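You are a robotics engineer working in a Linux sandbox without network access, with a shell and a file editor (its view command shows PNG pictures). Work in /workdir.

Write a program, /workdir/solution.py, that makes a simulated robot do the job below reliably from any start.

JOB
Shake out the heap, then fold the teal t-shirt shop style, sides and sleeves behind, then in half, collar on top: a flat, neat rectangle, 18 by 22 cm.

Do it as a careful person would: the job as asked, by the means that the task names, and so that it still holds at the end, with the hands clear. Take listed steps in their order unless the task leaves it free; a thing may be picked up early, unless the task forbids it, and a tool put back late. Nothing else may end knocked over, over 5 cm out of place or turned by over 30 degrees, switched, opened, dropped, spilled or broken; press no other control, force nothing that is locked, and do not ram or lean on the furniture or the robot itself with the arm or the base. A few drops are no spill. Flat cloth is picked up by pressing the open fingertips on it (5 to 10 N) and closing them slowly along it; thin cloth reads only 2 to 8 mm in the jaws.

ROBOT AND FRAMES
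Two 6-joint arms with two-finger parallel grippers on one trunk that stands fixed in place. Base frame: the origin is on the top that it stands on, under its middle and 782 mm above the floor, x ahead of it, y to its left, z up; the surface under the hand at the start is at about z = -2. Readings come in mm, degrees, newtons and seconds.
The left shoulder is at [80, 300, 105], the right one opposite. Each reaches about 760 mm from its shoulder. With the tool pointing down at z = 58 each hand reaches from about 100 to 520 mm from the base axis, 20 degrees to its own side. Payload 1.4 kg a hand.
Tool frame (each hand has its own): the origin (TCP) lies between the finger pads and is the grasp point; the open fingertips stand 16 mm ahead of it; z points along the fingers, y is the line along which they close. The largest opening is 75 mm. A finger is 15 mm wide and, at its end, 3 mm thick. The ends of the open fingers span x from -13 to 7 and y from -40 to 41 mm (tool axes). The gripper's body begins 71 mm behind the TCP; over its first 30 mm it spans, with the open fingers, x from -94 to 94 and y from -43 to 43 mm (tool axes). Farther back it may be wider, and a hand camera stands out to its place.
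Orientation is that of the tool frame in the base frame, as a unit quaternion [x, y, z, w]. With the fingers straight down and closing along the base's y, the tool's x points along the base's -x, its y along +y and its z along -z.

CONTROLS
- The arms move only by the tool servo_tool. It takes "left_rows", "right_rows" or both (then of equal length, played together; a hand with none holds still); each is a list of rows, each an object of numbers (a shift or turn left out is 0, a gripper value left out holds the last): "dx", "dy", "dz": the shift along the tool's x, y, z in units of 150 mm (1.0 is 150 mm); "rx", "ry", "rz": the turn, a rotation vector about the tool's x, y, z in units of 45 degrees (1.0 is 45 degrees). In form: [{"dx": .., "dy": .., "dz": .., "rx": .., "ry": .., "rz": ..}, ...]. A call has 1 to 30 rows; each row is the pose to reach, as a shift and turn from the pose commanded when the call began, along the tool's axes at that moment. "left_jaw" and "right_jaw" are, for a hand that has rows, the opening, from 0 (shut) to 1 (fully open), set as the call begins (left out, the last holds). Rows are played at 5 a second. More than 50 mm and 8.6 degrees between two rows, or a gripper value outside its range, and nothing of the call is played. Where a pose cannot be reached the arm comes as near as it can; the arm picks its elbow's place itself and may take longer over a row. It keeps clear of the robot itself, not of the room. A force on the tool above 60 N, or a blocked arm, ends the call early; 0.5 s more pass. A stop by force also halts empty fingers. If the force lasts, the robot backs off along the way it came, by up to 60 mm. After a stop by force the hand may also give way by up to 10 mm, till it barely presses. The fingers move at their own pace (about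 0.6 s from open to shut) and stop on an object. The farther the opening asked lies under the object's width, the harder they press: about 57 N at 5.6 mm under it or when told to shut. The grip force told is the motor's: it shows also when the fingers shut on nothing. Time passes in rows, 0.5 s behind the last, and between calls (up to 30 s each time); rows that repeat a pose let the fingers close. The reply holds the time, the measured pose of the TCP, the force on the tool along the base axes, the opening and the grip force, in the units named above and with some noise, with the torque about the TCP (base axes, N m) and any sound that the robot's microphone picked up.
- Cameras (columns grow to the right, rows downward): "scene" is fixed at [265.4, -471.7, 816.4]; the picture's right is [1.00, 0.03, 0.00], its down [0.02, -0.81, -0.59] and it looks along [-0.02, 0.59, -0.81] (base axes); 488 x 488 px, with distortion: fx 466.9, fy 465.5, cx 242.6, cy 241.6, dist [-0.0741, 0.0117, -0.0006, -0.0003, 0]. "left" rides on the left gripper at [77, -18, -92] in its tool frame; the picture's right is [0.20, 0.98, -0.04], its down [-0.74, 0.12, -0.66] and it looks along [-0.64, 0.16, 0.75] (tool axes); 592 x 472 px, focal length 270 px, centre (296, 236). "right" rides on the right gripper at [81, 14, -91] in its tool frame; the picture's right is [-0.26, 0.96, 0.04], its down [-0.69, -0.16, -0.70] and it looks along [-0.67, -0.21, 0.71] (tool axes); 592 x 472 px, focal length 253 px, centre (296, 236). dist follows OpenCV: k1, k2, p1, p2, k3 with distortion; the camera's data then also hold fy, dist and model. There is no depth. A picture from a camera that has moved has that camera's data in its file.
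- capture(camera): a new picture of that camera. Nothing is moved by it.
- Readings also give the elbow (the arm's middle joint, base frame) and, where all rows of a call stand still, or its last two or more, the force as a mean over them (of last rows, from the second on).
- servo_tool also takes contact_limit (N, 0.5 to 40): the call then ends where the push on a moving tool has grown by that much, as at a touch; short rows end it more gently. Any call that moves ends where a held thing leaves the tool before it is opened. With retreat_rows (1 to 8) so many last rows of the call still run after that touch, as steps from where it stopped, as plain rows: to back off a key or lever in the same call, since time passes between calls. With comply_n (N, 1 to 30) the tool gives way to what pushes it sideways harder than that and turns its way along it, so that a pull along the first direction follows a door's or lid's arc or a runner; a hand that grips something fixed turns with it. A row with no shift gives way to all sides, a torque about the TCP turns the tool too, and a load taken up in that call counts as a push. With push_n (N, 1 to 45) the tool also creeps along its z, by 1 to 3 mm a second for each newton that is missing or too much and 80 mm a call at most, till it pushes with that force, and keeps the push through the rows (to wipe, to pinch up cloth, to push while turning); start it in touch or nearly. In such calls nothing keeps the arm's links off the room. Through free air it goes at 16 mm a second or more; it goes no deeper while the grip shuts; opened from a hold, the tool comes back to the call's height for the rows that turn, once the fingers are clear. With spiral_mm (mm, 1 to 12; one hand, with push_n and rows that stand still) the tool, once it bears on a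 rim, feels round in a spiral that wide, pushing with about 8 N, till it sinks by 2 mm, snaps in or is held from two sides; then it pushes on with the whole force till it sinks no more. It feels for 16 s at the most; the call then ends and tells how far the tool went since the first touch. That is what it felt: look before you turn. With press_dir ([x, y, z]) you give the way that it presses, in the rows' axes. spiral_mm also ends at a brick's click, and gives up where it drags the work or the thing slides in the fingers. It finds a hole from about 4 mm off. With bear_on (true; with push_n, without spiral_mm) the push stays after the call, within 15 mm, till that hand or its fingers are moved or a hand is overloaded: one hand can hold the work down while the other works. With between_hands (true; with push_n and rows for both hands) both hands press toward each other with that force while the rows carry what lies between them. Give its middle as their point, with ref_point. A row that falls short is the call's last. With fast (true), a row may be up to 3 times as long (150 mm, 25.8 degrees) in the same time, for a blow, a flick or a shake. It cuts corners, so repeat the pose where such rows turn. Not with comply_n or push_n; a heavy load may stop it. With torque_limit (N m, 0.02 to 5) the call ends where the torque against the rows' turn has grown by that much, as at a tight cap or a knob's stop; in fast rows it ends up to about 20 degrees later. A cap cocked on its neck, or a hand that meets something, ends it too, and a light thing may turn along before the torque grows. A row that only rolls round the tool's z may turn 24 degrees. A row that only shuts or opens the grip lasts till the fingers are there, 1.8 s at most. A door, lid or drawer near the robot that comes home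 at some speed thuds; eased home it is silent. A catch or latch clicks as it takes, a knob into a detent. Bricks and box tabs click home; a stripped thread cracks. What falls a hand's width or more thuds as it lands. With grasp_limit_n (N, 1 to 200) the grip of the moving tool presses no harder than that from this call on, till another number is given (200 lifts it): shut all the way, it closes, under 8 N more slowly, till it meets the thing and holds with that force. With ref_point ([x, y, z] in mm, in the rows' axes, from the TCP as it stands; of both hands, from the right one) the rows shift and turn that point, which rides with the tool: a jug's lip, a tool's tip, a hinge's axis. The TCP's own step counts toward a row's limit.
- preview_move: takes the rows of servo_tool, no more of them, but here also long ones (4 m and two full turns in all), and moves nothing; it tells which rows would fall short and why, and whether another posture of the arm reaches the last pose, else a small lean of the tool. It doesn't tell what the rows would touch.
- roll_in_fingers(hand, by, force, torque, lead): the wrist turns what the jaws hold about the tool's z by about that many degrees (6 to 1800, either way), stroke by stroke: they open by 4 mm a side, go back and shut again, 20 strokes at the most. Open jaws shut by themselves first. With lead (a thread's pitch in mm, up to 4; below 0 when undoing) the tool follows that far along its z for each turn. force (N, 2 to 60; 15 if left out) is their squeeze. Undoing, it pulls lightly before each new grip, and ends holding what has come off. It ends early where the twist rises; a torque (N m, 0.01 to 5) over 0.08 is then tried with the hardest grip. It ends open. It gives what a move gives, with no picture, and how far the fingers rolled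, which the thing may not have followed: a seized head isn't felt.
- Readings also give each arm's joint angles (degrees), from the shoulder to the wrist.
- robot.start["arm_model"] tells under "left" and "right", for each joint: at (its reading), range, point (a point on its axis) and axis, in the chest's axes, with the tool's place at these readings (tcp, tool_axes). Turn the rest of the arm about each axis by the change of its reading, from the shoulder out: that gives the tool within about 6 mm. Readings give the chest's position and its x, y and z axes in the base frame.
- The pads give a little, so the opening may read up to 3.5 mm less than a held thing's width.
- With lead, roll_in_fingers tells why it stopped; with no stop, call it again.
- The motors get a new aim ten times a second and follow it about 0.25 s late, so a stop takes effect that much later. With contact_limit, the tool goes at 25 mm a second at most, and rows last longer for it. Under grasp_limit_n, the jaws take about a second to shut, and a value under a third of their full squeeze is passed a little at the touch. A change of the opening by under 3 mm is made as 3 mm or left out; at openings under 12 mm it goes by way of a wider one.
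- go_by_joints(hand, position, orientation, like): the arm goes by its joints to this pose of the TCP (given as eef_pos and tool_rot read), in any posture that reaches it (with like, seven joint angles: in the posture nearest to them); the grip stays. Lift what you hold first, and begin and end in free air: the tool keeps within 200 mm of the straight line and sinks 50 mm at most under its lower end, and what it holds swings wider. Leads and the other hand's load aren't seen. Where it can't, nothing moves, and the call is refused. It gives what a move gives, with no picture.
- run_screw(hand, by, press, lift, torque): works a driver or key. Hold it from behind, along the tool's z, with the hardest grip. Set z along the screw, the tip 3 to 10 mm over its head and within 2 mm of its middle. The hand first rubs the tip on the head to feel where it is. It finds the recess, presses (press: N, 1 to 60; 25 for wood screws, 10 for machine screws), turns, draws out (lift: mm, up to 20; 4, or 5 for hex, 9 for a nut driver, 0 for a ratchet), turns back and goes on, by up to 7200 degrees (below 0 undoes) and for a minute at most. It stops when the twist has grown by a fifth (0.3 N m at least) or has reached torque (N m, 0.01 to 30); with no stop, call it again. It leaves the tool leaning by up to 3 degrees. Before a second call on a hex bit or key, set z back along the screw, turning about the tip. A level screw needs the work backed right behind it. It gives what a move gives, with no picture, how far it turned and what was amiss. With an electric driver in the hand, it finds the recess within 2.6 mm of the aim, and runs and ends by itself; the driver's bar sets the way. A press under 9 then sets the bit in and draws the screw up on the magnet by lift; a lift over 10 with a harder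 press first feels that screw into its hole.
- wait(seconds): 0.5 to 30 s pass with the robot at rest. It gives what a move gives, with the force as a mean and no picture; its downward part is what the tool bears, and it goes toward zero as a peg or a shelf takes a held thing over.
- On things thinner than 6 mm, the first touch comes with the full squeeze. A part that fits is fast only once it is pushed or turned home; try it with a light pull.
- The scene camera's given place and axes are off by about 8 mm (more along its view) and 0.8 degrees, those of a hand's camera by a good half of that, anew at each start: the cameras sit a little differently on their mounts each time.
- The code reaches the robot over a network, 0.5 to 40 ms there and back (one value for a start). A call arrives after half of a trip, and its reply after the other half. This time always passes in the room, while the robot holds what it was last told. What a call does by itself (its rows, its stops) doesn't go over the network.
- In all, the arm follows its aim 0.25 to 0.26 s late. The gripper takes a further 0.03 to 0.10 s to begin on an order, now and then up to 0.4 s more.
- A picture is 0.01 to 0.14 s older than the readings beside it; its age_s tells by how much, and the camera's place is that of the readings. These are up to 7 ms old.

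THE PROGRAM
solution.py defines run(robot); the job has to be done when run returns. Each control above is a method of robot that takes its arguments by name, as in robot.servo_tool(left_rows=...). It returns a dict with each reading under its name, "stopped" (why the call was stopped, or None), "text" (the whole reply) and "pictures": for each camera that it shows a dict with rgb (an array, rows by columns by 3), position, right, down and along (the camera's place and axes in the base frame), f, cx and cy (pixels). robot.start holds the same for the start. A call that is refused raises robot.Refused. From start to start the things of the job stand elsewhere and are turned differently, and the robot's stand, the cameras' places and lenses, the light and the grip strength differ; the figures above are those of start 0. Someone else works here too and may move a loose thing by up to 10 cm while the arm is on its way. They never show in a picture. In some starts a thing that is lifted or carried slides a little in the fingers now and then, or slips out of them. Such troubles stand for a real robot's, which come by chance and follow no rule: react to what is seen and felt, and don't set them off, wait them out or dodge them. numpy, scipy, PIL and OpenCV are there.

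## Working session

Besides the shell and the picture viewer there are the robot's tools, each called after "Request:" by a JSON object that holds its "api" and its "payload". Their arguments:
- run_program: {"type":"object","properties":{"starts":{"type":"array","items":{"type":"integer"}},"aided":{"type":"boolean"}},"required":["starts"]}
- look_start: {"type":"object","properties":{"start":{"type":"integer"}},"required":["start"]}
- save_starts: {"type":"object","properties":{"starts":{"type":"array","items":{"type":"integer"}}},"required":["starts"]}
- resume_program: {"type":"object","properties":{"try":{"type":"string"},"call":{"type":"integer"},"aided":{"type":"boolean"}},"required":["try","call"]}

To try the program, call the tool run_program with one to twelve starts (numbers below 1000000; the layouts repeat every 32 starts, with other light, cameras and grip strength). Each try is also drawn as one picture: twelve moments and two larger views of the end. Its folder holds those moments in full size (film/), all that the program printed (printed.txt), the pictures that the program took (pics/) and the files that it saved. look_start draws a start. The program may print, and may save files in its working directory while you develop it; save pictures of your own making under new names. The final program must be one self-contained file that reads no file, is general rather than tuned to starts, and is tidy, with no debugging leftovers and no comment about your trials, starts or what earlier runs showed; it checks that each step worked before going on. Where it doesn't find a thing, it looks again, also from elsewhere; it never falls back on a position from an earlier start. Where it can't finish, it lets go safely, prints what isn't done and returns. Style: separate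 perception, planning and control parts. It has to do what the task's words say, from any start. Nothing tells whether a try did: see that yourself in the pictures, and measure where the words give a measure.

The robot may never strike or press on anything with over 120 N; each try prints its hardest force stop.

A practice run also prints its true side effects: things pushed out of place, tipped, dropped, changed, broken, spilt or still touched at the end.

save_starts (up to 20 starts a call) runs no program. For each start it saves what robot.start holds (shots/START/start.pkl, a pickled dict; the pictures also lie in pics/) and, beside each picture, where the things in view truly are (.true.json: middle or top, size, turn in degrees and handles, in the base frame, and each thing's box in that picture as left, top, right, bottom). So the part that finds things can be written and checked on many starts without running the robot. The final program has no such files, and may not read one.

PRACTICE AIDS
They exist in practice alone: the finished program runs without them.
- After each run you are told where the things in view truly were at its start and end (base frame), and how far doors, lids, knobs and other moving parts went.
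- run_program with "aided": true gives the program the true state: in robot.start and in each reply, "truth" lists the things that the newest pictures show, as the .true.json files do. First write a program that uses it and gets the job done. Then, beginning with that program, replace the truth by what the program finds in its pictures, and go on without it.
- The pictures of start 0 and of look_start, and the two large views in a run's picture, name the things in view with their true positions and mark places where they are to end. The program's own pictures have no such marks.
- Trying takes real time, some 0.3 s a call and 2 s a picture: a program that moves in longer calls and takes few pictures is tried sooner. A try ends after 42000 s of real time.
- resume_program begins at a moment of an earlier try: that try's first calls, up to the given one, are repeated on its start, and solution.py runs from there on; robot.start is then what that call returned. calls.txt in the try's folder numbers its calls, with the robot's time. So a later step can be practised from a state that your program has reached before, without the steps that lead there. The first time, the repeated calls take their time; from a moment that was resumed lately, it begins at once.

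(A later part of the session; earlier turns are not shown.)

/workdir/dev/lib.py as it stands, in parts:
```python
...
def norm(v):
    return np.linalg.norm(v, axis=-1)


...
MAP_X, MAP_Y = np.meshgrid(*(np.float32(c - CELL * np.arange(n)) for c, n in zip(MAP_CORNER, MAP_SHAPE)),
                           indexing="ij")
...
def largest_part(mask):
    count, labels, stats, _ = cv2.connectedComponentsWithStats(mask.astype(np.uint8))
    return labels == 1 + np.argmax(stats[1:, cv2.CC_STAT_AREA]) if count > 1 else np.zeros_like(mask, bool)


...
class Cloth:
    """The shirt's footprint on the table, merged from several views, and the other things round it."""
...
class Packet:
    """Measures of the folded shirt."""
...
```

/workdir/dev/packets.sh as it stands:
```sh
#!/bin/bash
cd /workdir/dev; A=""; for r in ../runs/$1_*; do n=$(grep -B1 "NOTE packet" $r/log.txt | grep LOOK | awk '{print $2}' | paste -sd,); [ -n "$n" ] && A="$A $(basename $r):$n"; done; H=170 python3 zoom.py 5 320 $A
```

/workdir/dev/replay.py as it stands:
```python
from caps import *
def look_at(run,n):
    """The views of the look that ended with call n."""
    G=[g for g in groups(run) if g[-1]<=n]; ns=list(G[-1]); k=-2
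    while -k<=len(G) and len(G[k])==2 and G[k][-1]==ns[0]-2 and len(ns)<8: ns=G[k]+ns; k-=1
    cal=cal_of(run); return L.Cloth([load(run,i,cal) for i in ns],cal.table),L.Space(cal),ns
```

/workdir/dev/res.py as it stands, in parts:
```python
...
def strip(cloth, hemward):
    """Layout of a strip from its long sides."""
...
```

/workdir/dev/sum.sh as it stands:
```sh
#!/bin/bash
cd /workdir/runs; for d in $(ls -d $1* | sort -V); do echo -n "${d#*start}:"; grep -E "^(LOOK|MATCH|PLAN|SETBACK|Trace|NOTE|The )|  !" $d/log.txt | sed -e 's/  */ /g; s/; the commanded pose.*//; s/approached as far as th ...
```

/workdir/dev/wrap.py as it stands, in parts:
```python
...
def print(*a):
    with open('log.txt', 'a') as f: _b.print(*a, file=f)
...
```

```bash
cd /workdir; dev/sum.sh 042; cd dev; python3 folds.py 042
```

```text
161: #27[.24] heap #50[.33] end #67[.39] ends<(-150) #90[.50] corn<(-160) #114[f54s72 D] shou<(35) #140[f23s20 D] shou<(35) #162[f21s24 D] hem>(30) #189[f92s13 D] shou<(35) #212[f12s22 D] hem>(30) #239[f52s42 D] shou<(35) #261[f11s21 D] hem>(30) #288[f10s0 D][f10] SIDE- #309[f10] SIDE+ #327[f8] HALVE #342 BRUSHr #350 PATr #359 |NOTE packet 191x228 fill 0.92 front 1| |The shirt is folded, 191 by 228 mm, with the collar on top.| t510.6 w4446
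162: #27[.27] heap #47[.25] end #66[.33] ends<(-135) #92[.59] corn<(-155) #118[f50 U] hem>(45) #143[f48s62 D] shou<(45) #167[f40s69 D] shou<(45) #191[f26s56 D] hem>(50) #221[f32s42 D] shou<(45) #247[f6s30 D] shou<(45) #273[f8s32 D] hem>(50) #299[f7s34 D] shou<(45) #325[f10s10 D][f10] SIDE- #345[f15] SIDE+ #364[f21] HALVE #384 BRUSHl #395 PATr #407 |NOTE packet 187x222 fill 0.86 front 1| |The shirt is folded, 187 by 222 mm, with the collar on top.| t568.1 w4752
165: #24[.24] heap #41[.41] end #58[.41] ends<(-145) #81[f151 U] shou<(25) #104[f11s0 D][f11] SIDE- #122[f18] SLIDE #134[f16] SIDE+ #150[f9] HALVE #165 BRUSHr #173 PATr #182 |NOTE packet 194x218 fill 0.93 front 1| |The shirt is folded, 194 by 218 mm, with the collar on top.| t236.6 w2054
167: #27[.25] heap #44[.21] end #61[.32] ends<(150) #89[f182 U] shou<(0) #109[f26s36 D] shou<(45) #134[f35s2 D] hem>(50) #158[f4s0 D][f4] SIDE- #174[f7] SLIDE #186[f8] SIDE+ #201[f24] HALVE #216 BRUSHr #224 PATr #233 |NOTE packet 166x228 fill 0.91 front 1| |The shirt is folded, 166 by 228 mm, with the collar on top.| t310.5 w2814
170: #21[.17] heap #38[.20] end #55[.43] corn<(-155) #75[f145s4 D] shou<(0) #95[f22 U] shou<(0) #115[f6 U] side>(20) #137[f28s73 D] shou<(20) #157[f23s64 D] shou<(20) #178[f8s51 D] hem>(20) #203[f7s0 D][f7] SIDE+ #220 #226[f89s125 D] hem>(25) |the way is not clear carry_out/pinch/press/move/follow| #238[f90s125 D] hem>(25) #264[f98s44 D] shou<(20) #290[f109s53 D] side<(25) #313[f18s12 D][f18] SLIDE #326[f10] SLIDE #338[f7] SIDE+ #355[f11] SIDE- #370[f15] HALVE |the cloth is not in the fingers stroke/pinch/check_held| #384[f14] HALVE #400 BRUSHr #408 PATr #417 |NOTE packet 196x219 fill 0.91 front 1| |The shirt is folded, 196 by 219 mm, with the collar on top.| t607.3 w5199
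171: #27[.22] heap #44[.25] end #61[.34] ends<(145) #83[f106s38 D] hem>(30) | ! stopped in row 7 (left hand): the held thing left the tool| |a move ended early carry_out/spread/follow/play| #112[.39] corn<(-155) #132[f102 U] shou<(30) #153[f15s43 D] shou<(30) #172[f12s48 D] shou<(30) #192[f8s46 D] side<(65) #215[f9s32 D] shou<(30) #235[f8s6 D][f8] SIDE- #251[f14] SLIDE #263[f12] SIDE+ #278[f15] HALVE #295 BRUSHl #303 PATr #312 |NOTE packet 190x219 fill 0.93 front 1| |The shirt is folded, 190 by 219 mm, with the collar on top.| t465.6 w4346
172: #21[.21] heap #38[.36] end #56[.39] ends<(-155) #80[f179s0 D] shou<(0) #103[f18 U] shou<(0) #123[f8 U] hem<(-165) #146[f17s0 D] shou<(0) #169[f14 U] shou<(0) #189[f10 U] shou<(0) #209[f15 U] side>(20) #232[f11s49 D] hem>(25) #255[f63s38 D] shou<(30) #278[f22s0 D] hem>(25) #301[f4s0 D][f4] SIDE+ #319[f4] SIDE- #337[f10] HALVE #352 BRUSHr #360 PATr #369 |NOTE packet 185x219 fill 0.94 front 1| |The shirt is folded, 185 by 219 mm, with the collar on top.| t574.9 w4938
174: #27[.23] heap #44[.30] end #61[.43] corn<(-155) #81[f89 U] hem>(45) #100[f107s91 D] shou<(45) #124[f8s27 D] hem>(35) #149[f5s18 D] shou<(45) #170[f8s16 D][f8] SIDE+ #185[f10] SIDE- #203[f16] HALVE #218 BRUSHr #226 PATr #235 |NOTE packet 210x213 fill 0.94 front 1| #241[.25] heap #258[.23] end #275[.35] ends<(155) #300[f164s0 D] shou<(75) #322[f49 U] side<(70) #343[f23s11 D] shou<(45) #365[f8s21 D] shou<(45) #386[f13s24 D] side<(70) #407[f9s15 D][f9] SIDE+ #422[f9] SLIDE #434[f8] SIDE- #450[f8] HALVE #465 BRUSHr #473 PATr #482 |NOTE packet 215x218 fill 0.91 front 1| #488 |Traceback (most recent call last):| t720.3 w6263
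175: #27[.20] heap #50[.22] end #68[.34] ends<(-150) #96[f83s151 D] hem<(-165) #125[.65] corn<(-155) #153[.50] corn<(-155) #179[f6s0 D] shou<(35) #207[f4s20 D] hem>(30) #231[f6s0 D][f6] SIDE+ #250[f16] SIDE- #268[f14] HALVE #284 BRUSHr #292 PATr #301 |NOTE packet 205x212 fill 0.91 front 1| #307[.23] heap #324[.28] end #342[.31] ends<(-145) #368[f182s0 D] side<(-70) #393[f26s7 D] shou<(35) #421[f4s33 D] hem>(30) #446[f4s0 D][f4] SIDE+ #462[f6] SIDE- #480[f6] HALVE #495 BRUSHr #503 PATr #512 |NOTE packet 181x213 fill 0.96 front 1| |The shirt is folded, 181 by 213 mm, with the collar on top.| t757.6 w6055
176: #27[.22] heap #45[.31] end #63[.33] ends<(155) #90[f171s3 D] shou<(75) #117[f60s74 D] shou<(55) #144[f28s28 D] side<(70) #164[f10s14 D][f10] SIDE+ | ! stopped in row 2 (right hand): the held thing left the tool| |a move ended early stroke/pinch/move/follow/play| #182[f12] SIDE+ #198[f19] SLIDE #212[f20] SIDE- #229[f13] HALVE #245 BRUSHr #253 PATr #262 |NOTE packet 202x221 fill 0.93 front 1| #268[.23] heap #285[.25] end #303[.36] ends<(155) #327[.56] corn<(-160) #352[f21 U] shou<(75) #375[.58] corn<(-160) #398[f77s127 D] shou<(50) #423[.62] corn<(-155) #448[f132 U] shou<(50) #471 |Traceback (most recent call last):| t705.4 w5874
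178: #27[.21] heap #50[.44] corn<(-160) #77[f106s72 D] side<(-70) #107[f51s74 D] side<(65) #137[f6s0 D][f6] SIDE+ #158[f11] SLIDE #178[f14] SIDE- #202[f8] SLIDE #222[f10] HALVE #246 BRUSHr #260 PATr #275 |NOTE packet 201x228 fill 0.90 front 1| #287[.24] heap #310[.28] end #327[.40] ends<(-150) #361[f174s0 D] side<(-70) #389[f21s0 D] shou<(35) #420[f7s40 D] hem>(20) #450[f6s9 D][f6] SIDE+ #468[f14] SIDE- #486[f13] SLIDE #501[f16] HALVE |the cloth is not in the fingers stroke/pinch/check_held| #523[f23] #529[.50] corn<(-165) #560[f17 U] shou<(30) #588 |Traceback (most recent call last):| t708.8 w5418
182: #24[.21] heap #41[.28] end #59[.30] ends<(-140) #85[.46] corn<(-160) #109[f33s16 D] side<(-70) #133[f70s32 D] shou<(30) #159[f6s6 D][f6] SIDE- #180[f13] SIDE+ #199[f11] HALVE #217 BRUSHl #225 PATr #234 |NOTE packet 187x211 fill 0.94 front 1| |The shirt is folded, 187 by 211 mm, with the collar on top.| t310.6 w2956
161 309 -1 0 hem [149.  25.] l30 >61 slv [202. 305.] l20 >-15 tip [203. 313.] => [92. 88. 90. 92. 86.] f10 sh12 h35
161 327 +1 1 hem [151.  16.] l0 >41 slv [213. 270.] l38 >-11 tip [168. 299.] => [87. 86. 85. 87. 88.] f8 sh6 h52
162 345 -1 0 hem [150.  20.] l30 >55 slv [190. 284.] l10 >-18 tip [146. 363.] => [84. 86. 88. 87. 85.] f15 sh20 h34
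162 364 +1 1 hem [150.  18.] l10 >74 slv [182. 310.] l20 >46 tip [164. 358.] => [88. 87. 86. 85. 74.] f21 sh15 h50
165 122 -1 0 hem [137.  21.] l30 >75 slv [188. 319.] l30 >32 tip [172. 317.] => [90. 91. 89. 90. 87.] f18 sh15 h35
165 150 +1 1 hem [149.  21.] l10 >49 slv [249. 320.] l20 >-39 tip [256. 331.] => [90. 89. 89. 90. 87.] f9 sh-2 h39
167 174 -1 0 hem [148.  23.] l20 >55 slv [182. 331.] l10 >28 tip [165. 311.] => [86. 90. 91. 90. 90.] f7 sh9 h34
167 201 +1 1 hem [148.  21.] l10 >47 slv [205. 343.] l30 >-33 tip [186. 343.] => [85. 80. 71. 70. 63.] f24 sh19 h38
170 220 +1 0 hem [148.  25.] l0 >58 slv [215. 311.] l38 >-1 tip [209. 318.] => [85. 90. 83. 72. 63.] f30 sh-8 h45
170 355 +1 0 hem [152.  18.] l10 >59 slv [231. 312.] l38 >-14 tip [234. 325.] => [90. 91. 89. 81. 83.] f11 sh2 h39
170 370 -1 1 hem [149.  20.] l38 >54 slv [229. 340.] l10 >-7 tip [230. 356.] => [79. 95. 96. 90. 84.] f15 sh12 h40
171 251 -1 0 hem [150.  21.] l30 >55 slv [193. 296.] l10 >19 tip [178. 285.] => [ 82.  99. 100.  95.  82.] f13 sh13 h36
171 278 +1 1 hem [152.  20.] l0 >33 slv [231. 295.] l10 >-42 tip [224. 302.] => [91. 86. 85. 87. 88.] f15 sh-2 h31
172 319 +1 0 hem [147.  19.] l10 >57 slv [212. 286.] l38 >-1 tip [176. 307.] => [87. 88. 87. 88. 91.] f4 sh9 h35
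172 337 -1 1 hem [147.  23.] l38 >50 slv [192. 344.] l10 >14 tip [171. 361.] => [79. 88. 88. 88. 88.] f10 sh15 h47
174 185 +1 0 hem [149.  25.] l-10 >57 slv [178. 271.] l10 >35 tip [133. 331.] => [90. 91. 88. 88. 91.] f10 sh7 h53
174 203 -1 1 hem [156.  22.] l38 >37 slv [224. 284.] l10 >-25 tip [221. 298.] => [82. 91. 90. 93. 94.] f16 sh13 h42
174 422 +1 0 hem [161.  21.] l10 >45 slv [159. 329.] l10 >54 tip [116. 375.] => [82. 88. 90. 91. 94.] f9 sh10 h46
174 450 -1 1 hem [140.  25.] l20 >71 slv [243. 317.] l10 >-29 tip [242. 329.] => [89. 93. 91. 93. 90.] f8 sh11 h40
175 250 +1 0 hem [150.  19.] l10 >55 slv [188. 336.] l20 >23 tip [174. 313.] => [91. 87. 85. 87. 87.] f16 sh-3 h32
175 268 -1 1 hem [151.  18.] l38 >46 slv [190. 281.] l10 >22 tip [129. 337.] => [82. 87. 89. 89. 93.] f14 sh13 h57
175 462 +1 0 hem [147.  14.] l10 >56 slv [176. 335.] l20 >35 tip [148. 340.] => [83. 87. 86. 84. 88.] f6 sh-2 h38
175 480 -1 1 hem [147.  15.] l38 >63 slv [187. 293.] l10 >34 tip [149. 347.] => [85. 86. 87. 90. 92.] f6 sh19 h39
176 198 +1 0 hem [144.  23.] l10 >65 slv [155. 326.] l10 >55 tip [106. 338.] => [89. 90. 88. 86. 88.] f19 sh19 h30
176 229 -1 1 hem [148.  23.] l10 >48 slv [256. 311.] l10 >-27 tip [257. 323.] => [85. 93. 94. 95. 94.] f13 sh9 h32
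178 158 +1 0 hem [149.  21.] l10 >57 slv [201. 289.] l10 >-18 tip [197. 312.] => [83. 87. 81. 83. 85.] f11 sh5 h42
178 202 -1 1 hem [142.  29.] l10 >72 slv [210. 324.] l10 >-7 tip [204. 329.] => [93. 91. 86. 85. 83.] f8 sh25 h35
178 468 +1 0 hem [142.  17.] l-30 >64 slv [184. 273.] l38 >28 tip [134. 299.] => [84. 80. 87. 90. 88.] f14 sh-0 h41
178 486 -1 1 hem [141.  20.] l38 >86 slv [185. 304.] l38 >-20 tip [191. 307.] => [100.  85.  85.  86.  81.] f13 sh11 h48
182 180 -1 0 hem [153.  20.] l30 >57 slv [190. 335.] l10 >27 tip [159. 341.] => [90. 92. 89. 90. 84.] f13 sh15 h26
182 199 +1 1 hem [154.  25.] l10 >36 slv [204. 298.] l38 >0 tip [212. 267.] => [84. 88. 88. 91. 85.] f11 sh1 h43
```

```bash
cd /workdir/dev; cat replay.py; cat > t.py <<'E'
from replay import *
import re
np.set_printoptions(precision=0,suppress=True,linewidth=200)
for run in sorted(glob.glob('/workdir/runs/%s_*'%sys.argv[1])):
    ls=[l for l in open(run+'/log.txt') if l.startswith(('MATCH','PLAN','LOOK','SETB','NOTE'))]
    for i,l in enumerate(ls):
        if l.startswith('NOTE packet'):
            ns=[int(x.split()[1]) for x in ls[i-7:i] if x.startswith(('LOOK','MATCH'))]
            out=[]
            for n in ns:
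                C=look_at(run,n)[0]; P=L.Packet(C); t=C.views[0].truth
                out.append('%d:%.0fx%.0f h%.0f'%(n,P.width,P.length,t['top_z']+4))
            print(run[-3:],*out, {k:(np.array(v) if isinstance(v,list) else v) for k,v in t.items() if k in('size',)}, np.linalg.norm(np.diff(np.array(t['corners']+t['corners'][:1])[:,:2],axis=0),axis=1))
print(t)
E
python3 t.py 042
```

```text
from caps import *
def look_at(run,n):
    """The views of the look that ended with call n."""
    G=[g for g in groups(run) if g[-1]<=n]; ns=list(G[-1]); k=-2
    while -k<=len(G) and len(G[k])==2 and G[k][-1]==ns[0]-2 and len(ns)<8: ns=G[k]+ns; k-=1
    cal=cal_of(run); return L.Cloth([load(run,i,cal) for i in ns],cal.table),L.Space(cal),ns
161 327:175x434 h52 342:193x214 h74 350:191x232 h61 359:191x228 h48 {} [168. 196. 175. 198.]
162 364:176x432 h50 384:183x219 h71 395:187x225 h41 407:187x222 h36 {} [167. 194. 166. 202.]
165 150:182x426 h39 165:191x194 h52 173:193x218 h39 182:194x218 h38 {} [170. 168. 193. 190.]
167 201:166x439 h38 216:163x202 h55 224:164x227 h44 233:166x228 h41 {} [159. 198. 134. 191.]
170 384:192x440 h37 400:197x218 h57 408:197x217 h48 417:196x219 h46 {} [188. 198. 162. 219.]
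171 278:179x442 h31 295:193x218 h41 303:190x218 h41 312:190x219 h40 {} [177. 189. 149. 202.]
172 337:177x438 h47 352:183x218 h41 360:183x218 h41 369:185x219 h38 {} [178. 198. 184. 179.]
174 203:203x440 h42 218:208x220 h67 226:212x212 h53 235:210x213 h38 {} [188. 195. 165. 207.]
174 450:191x436 h40 465:200x223 h54 473:216x217 h48 482:215x218 h46 {} [189. 187. 185. 174.]
175 268:181x443 h57 284:202x214 h43 292:199x214 h43 301:205x212 h41 {} [174. 182. 167. 197.]
175 480:179x431 h39 495:180x212 h45 503:181x212 h45 512:181x213 h41 {} [176. 193. 169. 195.]
176 229:196x429 h32 245:199x203 h58 253:202x221 h40 262:202x221 h37 {} [194. 183. 181. 181.]
178 222:188x433 h33 246:199x226 h44 260:199x231 h44 275:201x228 h38 {} [184. 192. 183. 191.]
182 199:177x435 h43 217:188x220 h30 225:188x216 h29 234:187x211 h28 {} [166. 189. 173. 196.]
{'name': 'teal t-shirt', 'centre': [456.0, 128.0, 5.0], 'corners': [[333.0, 118.0, 0.0], [453.0, 4.0, 0.0], [583.0, 141.0, 3.0], [462.0, 265.0, 19.0]], 'top_z': 24.0, 'own_corners': [[512.0, 207.0, 2.0], [528.0, 180.0, 6.0], [481.0, 87.0, 9.0], [418.0, 135.0, 1.0]], 'lies_open': 0.26, 'neck': [509.0, 225.0, -6.0]}
```

```bash
cd /workdir; cat dev/zoom.py; dev/packets.sh 042
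```

```text
# zoom.py cols w run:n,n|all|-2+ : close merged views, centred on the cloth
from replay import *
cols=int(sys.argv[1]); w=int(sys.argv[2]); ims=[]; half=int(os.environ.get('H',260))
for a in sys.argv[3:]:
    pat,items=a.split(':')
    for run in sorted(glob.glob('/workdir/runs/'+pat),key=lambda r:(r.split('start')[0],int(r.split('start')[1]))):
        N=[int(l.split()[1]) for l in open(run+'/log.txt') if l.startswith('LOOK')]
        for n in (N if items=='all' else N[int(items[:-1]):] if items.endswith('+') else [int(i) if int(i)>0 else N[int(i)] for i in items.split(',')]):
            C,S,ns=look_at(run,n); g=np.linspace(half,-half,w); X,Y=np.meshgrid(C.middle[0]+g,C.middle[1]+g,indexing='ij'); acc=0; W=0
            for v in C.views:
                p,d=v.project(np.dstack([X,Y,0*X+S.table+8])); p[d<1]=-9
                f=cv2.remap(np.dstack([v.rgb,v.free]),p.astype(np.float32),None,cv2.INTER_CUBIC)
                k=(f[...,3]>250)*(1e-6 if v.camera=='scene' else 1)*(300/(200+np.hypot(X-v.place[0],Y-v.place[1])))**30; acc=acc+f[...,:3]*k[...,None]; W=W+k
            im=(acc/np.maximum(W,1e-40)[...,None]).astype(np.uint8); t=C.views[0].truth
            P=lambda p:tuple(int((half-(p[i]-C.middle[i]))*w/2/half) for i in (1,0))
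            if t:
                for p,c in zip(t['own_corners']+[t['neck']],[(255,0,0),(255,0,0),(255,255,0),(255,255,0),(255,0,255)]): cv2.circle(im,P(p),3,c,1)
            (_,wh,_)=cv2.minAreaRect(C.outline.astype(np.float32))
            ims.append(label(im,run.split('start')[-1]+' #%d %dx%d fill %.2f'%(n,min(wh),max(wh),C.area/wh[0]/wh[1])+(' h%d'%(t['top_z']-S.table) if t else '')))
sheet(ims,cols)
```

View /workdir/view/m.jpg

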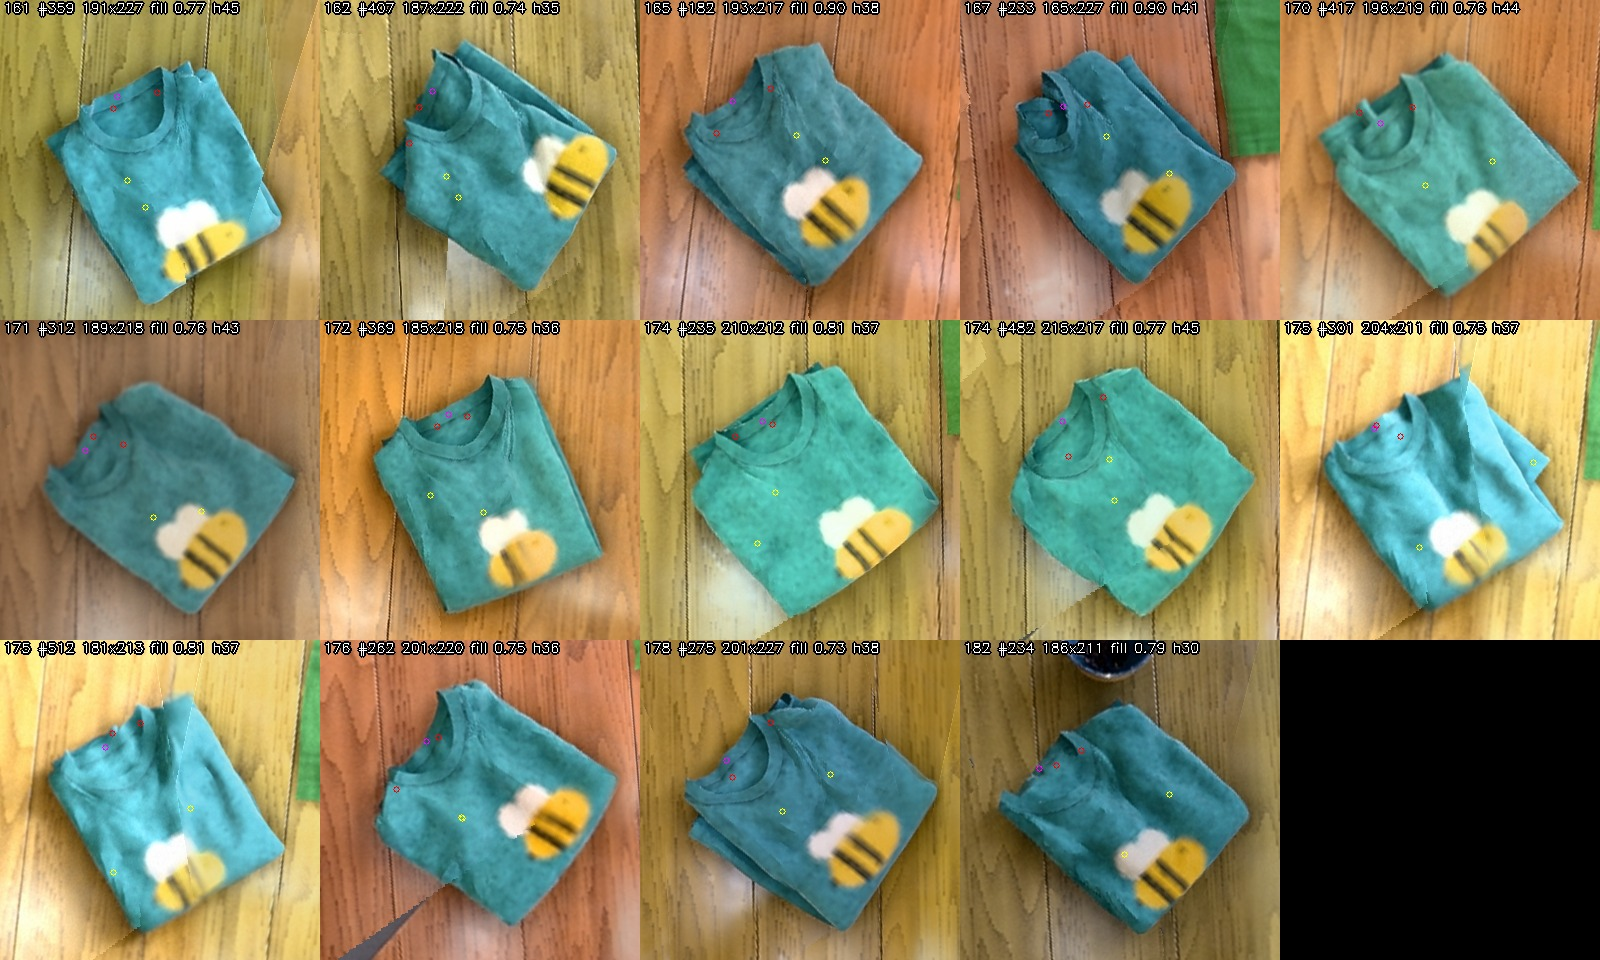

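```bash
cd /workdir/dev; cat > t.py <<'E'
from replay import *
import re
np.set_printoptions(precision=0,suppress=True,linewidth=200)
R=[]
for run in sorted(glob.glob('/workdir/runs/%s_*'%sys.argv[1])):
    ls=[l for l in open(run+'/log.txt') if l.startswith(('MATCH','PLAN','LOOK','SETB','NOTE'))]
    for i,l in enumerate(ls):
        if l.startswith('NOTE packet'):
            n=int(ls[i-1].split()[1]); C,S,ns=look_at(run,n); t=C.views[0].truth; out=[]
            for h in (0,8,16,24):
                D=L.Cloth(C.views,S.table+h); P=L.Packet(D); out+=[P.width,P.length]
            hull=cv2.convexHull(C.outline.astype(np.float32))
            d=[cv2.pointPolygonTest(hull,(float(p[0]),float(p[1])),True) for p in t['corners']]
            R.append(out+[np.mean(d)]); print(run[-3:],len(ns),np.array(out),np.array(d),np.array([p[2]-S.table for p in t['corners']]))
print(np.mean(R,0).round(1).tolist())
E
python3 t.py 042; cat ../src/40_control.py
```

```text
161 4 [191. 228. 186. 226. 187. 221. 184. 212.] [-5. -3.  6. -6.] [ 9. 10.  1.  4.]
162 6 [187. 222. 184. 222. 181. 220. 178. 214.] [-10. -31.   1.  -1.] [13. 12. -1. -0.]
165 4 [194. 218. 192. 218. 192. 213. 189. 212.] [-7. -4.  3. -6.] [17. 13. 18.  4.]
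167 4 [166. 228. 163. 223. 159. 218. 157. 214.] [-7. -2.  4. -4.] [14. 12.  7.  5.]
170 4 [196. 219. 194. 217. 193. 213. 190. 209.] [-9. -7.  2. -5.] [16.  6.  5.  3.]
171 4 [190. 219. 188. 219. 186. 217. 183. 216.] [-7. -6. 12.  2.] [24. 14.  5. 30.]
172 4 [185. 219. 186. 216. 182. 214. 181. 211.] [-7. -6.  0. -2.] [ 6.  7.  8. 17.]
174 4 [210. 213. 210. 210. 205. 208. 200. 201.] [-11.  -6.   4.  -0.] [21. 29. 16. 16.]
174 4 [215. 218. 211. 214. 207. 212. 203. 208.] [-9. -7.  9. -2.] [14. 28. 12.  5.]
175 4 [205. 212. 203. 209. 200. 205. 200. 203.] [-7. -1.  7.  1.] [13.  7. 36.  3.]
175 4 [181. 213. 181. 211. 180. 209. 176. 206.] [-9. -3.  2. -1.] [12. 10. 10. 20.]
176 4 [202. 221. 199. 216. 196. 213. 193. 210.] [-6. -5.  4.  2.] [20. 14. 15.  7.]
178 8 [201. 228. 198. 228. 194. 226. 191. 222.] [-7. -3. -0. -4.] [15. 16.  9. 12.]
182 4 [187. 211. 184. 210. 185. 208. 179. 206.] [-8. -2.  1. -1.] [ 6.  6.  9. 25.]
[193.5, 219.1, 191.5, 217.1, 189.1, 214.2, 186.0, 210.3, -3.0]
# ======================================================================================================
# Control
# ======================================================================================================

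ROW_KEYS = ("dx", "dy", "dz", "rx", "ry", "rz")
LOOKOUT = (-14, -18, 82, 85, 30, -112)
SURVEY = ((-15, -20, 105, 85, 0, -30), (5, 0, 80, 85, 30, -85), (-10, 10, 58, 85, 20, -112))
VIEWPOINTS = (LOOKOUT, (0, 8, 58, 85, 15, -100), (8, -12, 72, 85, 0, -70), (-25, -10, 75, 85, 10, -112))


class Rig:
    """Moves the arms and takes pictures; keeps track of what is commanded."""

    def __init__(self, robot):
        self.robot = robot
        self.reading = robot.start
        self.calibration = Calibration()
        self.space = Space(self.calibration)
        self.joints = {hand: NOMINAL[hand].read(self.reading) for hand in HANDS}
        self.jaws = {hand: 1.0 for hand in HANDS}
        self.is_adrift = True
        self.cloth = None

    def pose(self, hand):
        return self.space.arms[hand].pose(self.joints[hand])

    def place(self, hand):
        return self.pose(hand)[0]

    def width(self, hand):
        return self.reading[hand + "_width"]

    def lag(self, hand):
        """How far the tool rests off its command."""
        return np.array(self.reading[hand + "_eef_pos"]) - NOMINAL[hand].pose(self.joints[hand])[0]

    def holds(self, hand):
        return self.jaws[hand] == 0 and self.width(hand) > 0.6

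    def call(self, control, **arguments):
        try:
            return getattr(self.robot, control)(**arguments)
        except self.robot.Refused as refusal:
            raise Setback(f"the robot refused {control}: {refusal}") from refusal

    def view(self, camera):
        picture = self.call("capture", camera=camera)["pictures"][camera]
        return self.calibration.correct(View(camera, picture, self.reading))

    def anchor(self):
        """Commands the present postures as absolute poses, since rows only count from what was commanded last."""
        for hand in HANDS if self.is_adrift else ():
            place, axes = NOMINAL[hand].pose(self.joints[hand])
            with contextlib.suppress(Setback):
                self.reading = self.call("go_by_joints", hand=hand, position=place.tolist(),
                                         orientation=Rotation.from_matrix(axes).as_quat().tolist())
        self.is_adrift = False

    def play(self, rows, jaws=None, **options):
        jaws = jaws or {}
        self.jaws.update(jaws)
        for first in range(0, len(rows), 30):
            batch, call = rows[first:first + 30], dict(options)
            moving = [hand for hand in HANDS if hand in jaws or any(row[hand] is not self.joints[hand] for row in batch)]
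            for hand in moving or HANDS:
                origin, frame = NOMINAL[hand].pose(self.joints[hand])
                steps = [np.r_[frame.T @ (place - origin) / 150, Rotation.from_matrix(frame.T @ axes).as_rotvec(True) / 45]
                         for place, axes in (NOMINAL[hand].pose(row[hand]) for row in batch)]
                call[hand + "_rows"] = [dict(zip(ROW_KEYS, np.round(step, 6).tolist())) for step in steps]
                if hand in jaws:
                    call[hand + "_jaw"] = jaws[hand]
            self.reading = self.call("servo_tool", **call)
            self.joints = dict(batch[-1])
            if self.reading["stopped"] or "out of reach" in self.reading["text"]:
                self.joints = {hand: NOMINAL[hand].read(self.reading) for hand in HANDS}
                self.is_adrift = True
                raise Setback("a move ended early")

    def follow(self, rows, jaws=None, fast=False):
        if not self.space.is_clear(self.joints, rows):
            raise Setback("the way is not clear")
        self.play(rows, jaws, **({"fast": True} if fast else {}))

    def move(self, *stations, jaws=None, straight=True, pace=1.0):
        self.follow(self.space.route(self.joints, stations, straight, pace), jaws, pace > 1)

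    def travel(self, goal, jaws=None):
        self.play(self.space.passage(self.joints, goal), jaws, fast=True)

    def pause(self, seconds):
        self.reading = self.call("wait", seconds=seconds)

    def set_jaws(self, jaws):
        self.play([self.joints], jaws)

    def views_from(self, degrees, shut=True):
        self.travel({hand: posture(hand, degrees) for hand in HANDS}, dict.fromkeys(HANDS, 0.0) if shut else None)
        return [self.view(hand) for hand in HANDS]

    def calibrate(self):
        """Ties the cameras together on pictures of the table, with further pictures if the first ones do not suffice."""
        self.anchor()
        views = []
        for survey in (SURVEY + (LOOKOUT,), VIEWPOINTS[1:]):
            views += [view for degrees in survey for view in self.views_from(degrees)] + [self.view("scene")]
            if self.calibration.fit(views):
                self.space = Space(self.calibration)
                return
        raise Setback("the cameras could not be calibrated")

    def look(self):
        """Looks at the table with both hands' cameras, from further places while the shirt's edge is partly hidden."""
        self.anchor()
        views = []
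        for degrees in VIEWPOINTS:
            views += self.views_from(degrees, shut=bool(views))
            cloth = Cloth(views, self.space.table, self.cloth)
            if len(views) > 2 and cloth.fully_seen():
                break
        if cloth.area < 0.08 * PATTERN_AREA:
            raise Setback("the shirt is not in sight")
        self.cloth, self.space.to_standing = cloth, distance_to(cloth.standing)
        return cloth
```

```bash
cd /workdir/dev; cat napkin.py; cat > t.py <<'E'
from replay import *
run=glob.glob('/workdir/runs/042_start170')[0]
for l in open(run+'/log.txt'):
    if l.startswith('PLAN') or l.startswith('SETB'): print(l.strip()[:150])
    if l.startswith('LOOK'):
        C=look_at(run,int(l.split()[1]))[0]; m=L.largest_part(C.standing)
        print('   ',l.split()[1],'bowl x %.0f..%.0f y %.0f..%.0f'%(L.MAP_X[m].min(),L.MAP_X[m].max(),L.MAP_Y[m].min(),L.MAP_Y[m].max()) if m.any() else None)
E
python3 t.py
```

```text
# napkin.py run...: the napkin's near edge and left edge over the looks
from replay import *
for pat in sys.argv[1:]:
  for run in sorted(glob.glob('/workdir/runs/'+pat)):
    o=run.split('start')[1]+':'; prev=None; plan=''
    for l in open(run+'/log.txt'):
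        if l.startswith('PLAN'): plan=l.split()[1]
        if l.startswith('LOOK'):
            n=int(l.split()[1]); C,S,_=look_at(run,n); m=L.largest_part(C.others&~C.standing)
            band=m&(np.abs(L.MAP_Y+240)<25)
            if not band.any(): continue
            x=np.percentile(L.MAP_X[band],1)
            if prev is not None and abs(x-prev)>3: o+=' #%d %s %+.0f'%(n,plan,x-prev)
            prev=x
    print(o,flush=True)
    21 bowl x 690..740 y 120..160
PLAN heap l(301,182 f-93 l10)
    38 bowl x 690..738 y 122..162
PLAN end l(216,71 f-112 l10)
    55 bowl x 694..736 y 122..164
PLAN corn<(390,0,-155) l(238,229 f-14 l0) r(179,-121 f31 l10)
    75 bowl x 690..740 y 122..162
PLAN shou<(380,0,0) l(247,125 f30 l10) r(459,84 f98 l30)
    95 bowl x 690..740 y 122..160
PLAN shou<(380,0,0) l(224,136 f-112 l10) r(192,-92 f117 l20)
    115 bowl x 690..742 y 122..162
PLAN side>(350,40,20) l(582,114 f-72 l38) r(231,127 f76 l38)
    137 bowl x 710..754 y 122..160
PLAN shou<(350,10,20) l(169,40 f-88 l10) r(265,-146 f2 l10)
    157 bowl x 704..752 y 120..160
PLAN shou<(350,10,20) l(168,54 f-88 l10) r(241,-143 f-7 l10)
    178 bowl x 704..750 y 120..160
PLAN hem>(340,20,20) l(471,205 f63 l10) r(578,-45 f2 l30)
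    203 bowl x 704..754 y 118..158
PLAN SIDE+ l(456,219 f50 l0) r(168,182 f80 l38) [486.9 135.4  10.    0. ] [230.8 -22.3  14.    0. ]
    220 bowl x 710..754 y 120..160
    226 bowl x 710..752 y 118..158
PLAN hem>(300,40,25) l(513,135 f-96 l20) r(564,-37 f-5 l30)
SETBACK the way is not clear carry_out/pinch/press/move/follow
    238 bowl x 704..756 y 120..160
PLAN hem>(300,40,25) l(512,135 f-84 l20) r(564,-37 f-6 l30)
    264 bowl x 706..752 y 118..158
PLAN shou<(350,10,20) l(141,114 f-75 l10) r(259,-95 f117 l10)
    290 bowl x 702..754 y 120..160
PLAN side<(360,60,25) l(452,143 f55 l10) r(148,74 f89 l20)
    313 bowl x 708..750 y 118..158
PLAN SLIDE l(160,84 f-64 l10) r(268,-138 f116 l10) [154.7  49.7   0.   -0. ] [ 259.  -173.9    0.    -0. ]
    326 bowl x 704..752 y 120..160
PLAN SLIDE l(159,65 f-62 l10) r(275,-152 f118 l10) [155.7  49.5   0.   -0.1] [ 259.5 -173.     0.    -0.1]
    338 bowl x 710..752 y 118..160
PLAN SIDE+ l(446,235 f27 l10) r(158,172 f72 l38) [487.1 154.4  10.    0. ] [260.9 -41.9  14.    0. ]
    355 bowl x 710..756 y 120..160
PLAN SIDE- l(580,-18 f-31 l38) r(343,-237 f-1 l10) [535.2  63.9  10.    0. ] [250.  -24.7  14.    0. ]
    370 bowl x 708..752 y 122..162
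PLAN HALVE l(157,-27 f-95 l38) r(231,-144 f-4 l10) [413.4 147.7  18.    0. ] [493.2  27.6  18.    0. ]
SETBACK the cloth is not in the fingers stroke/pinch/check_held
    384 bowl x 708..756 y 118..158
PLAN HALVE l(159,-32 f-95 l38) r(239,-139 f11 l10) [410.9 138.6  18.    0. ] [479.3  17.   18.    0. ]
    400 bowl x 708..754 y 118..158
PLAN BRUSHr
    408 bowl x 706..754 y 118..158
PLAN PATr
    417 bowl x 708..758 y 118..158
```

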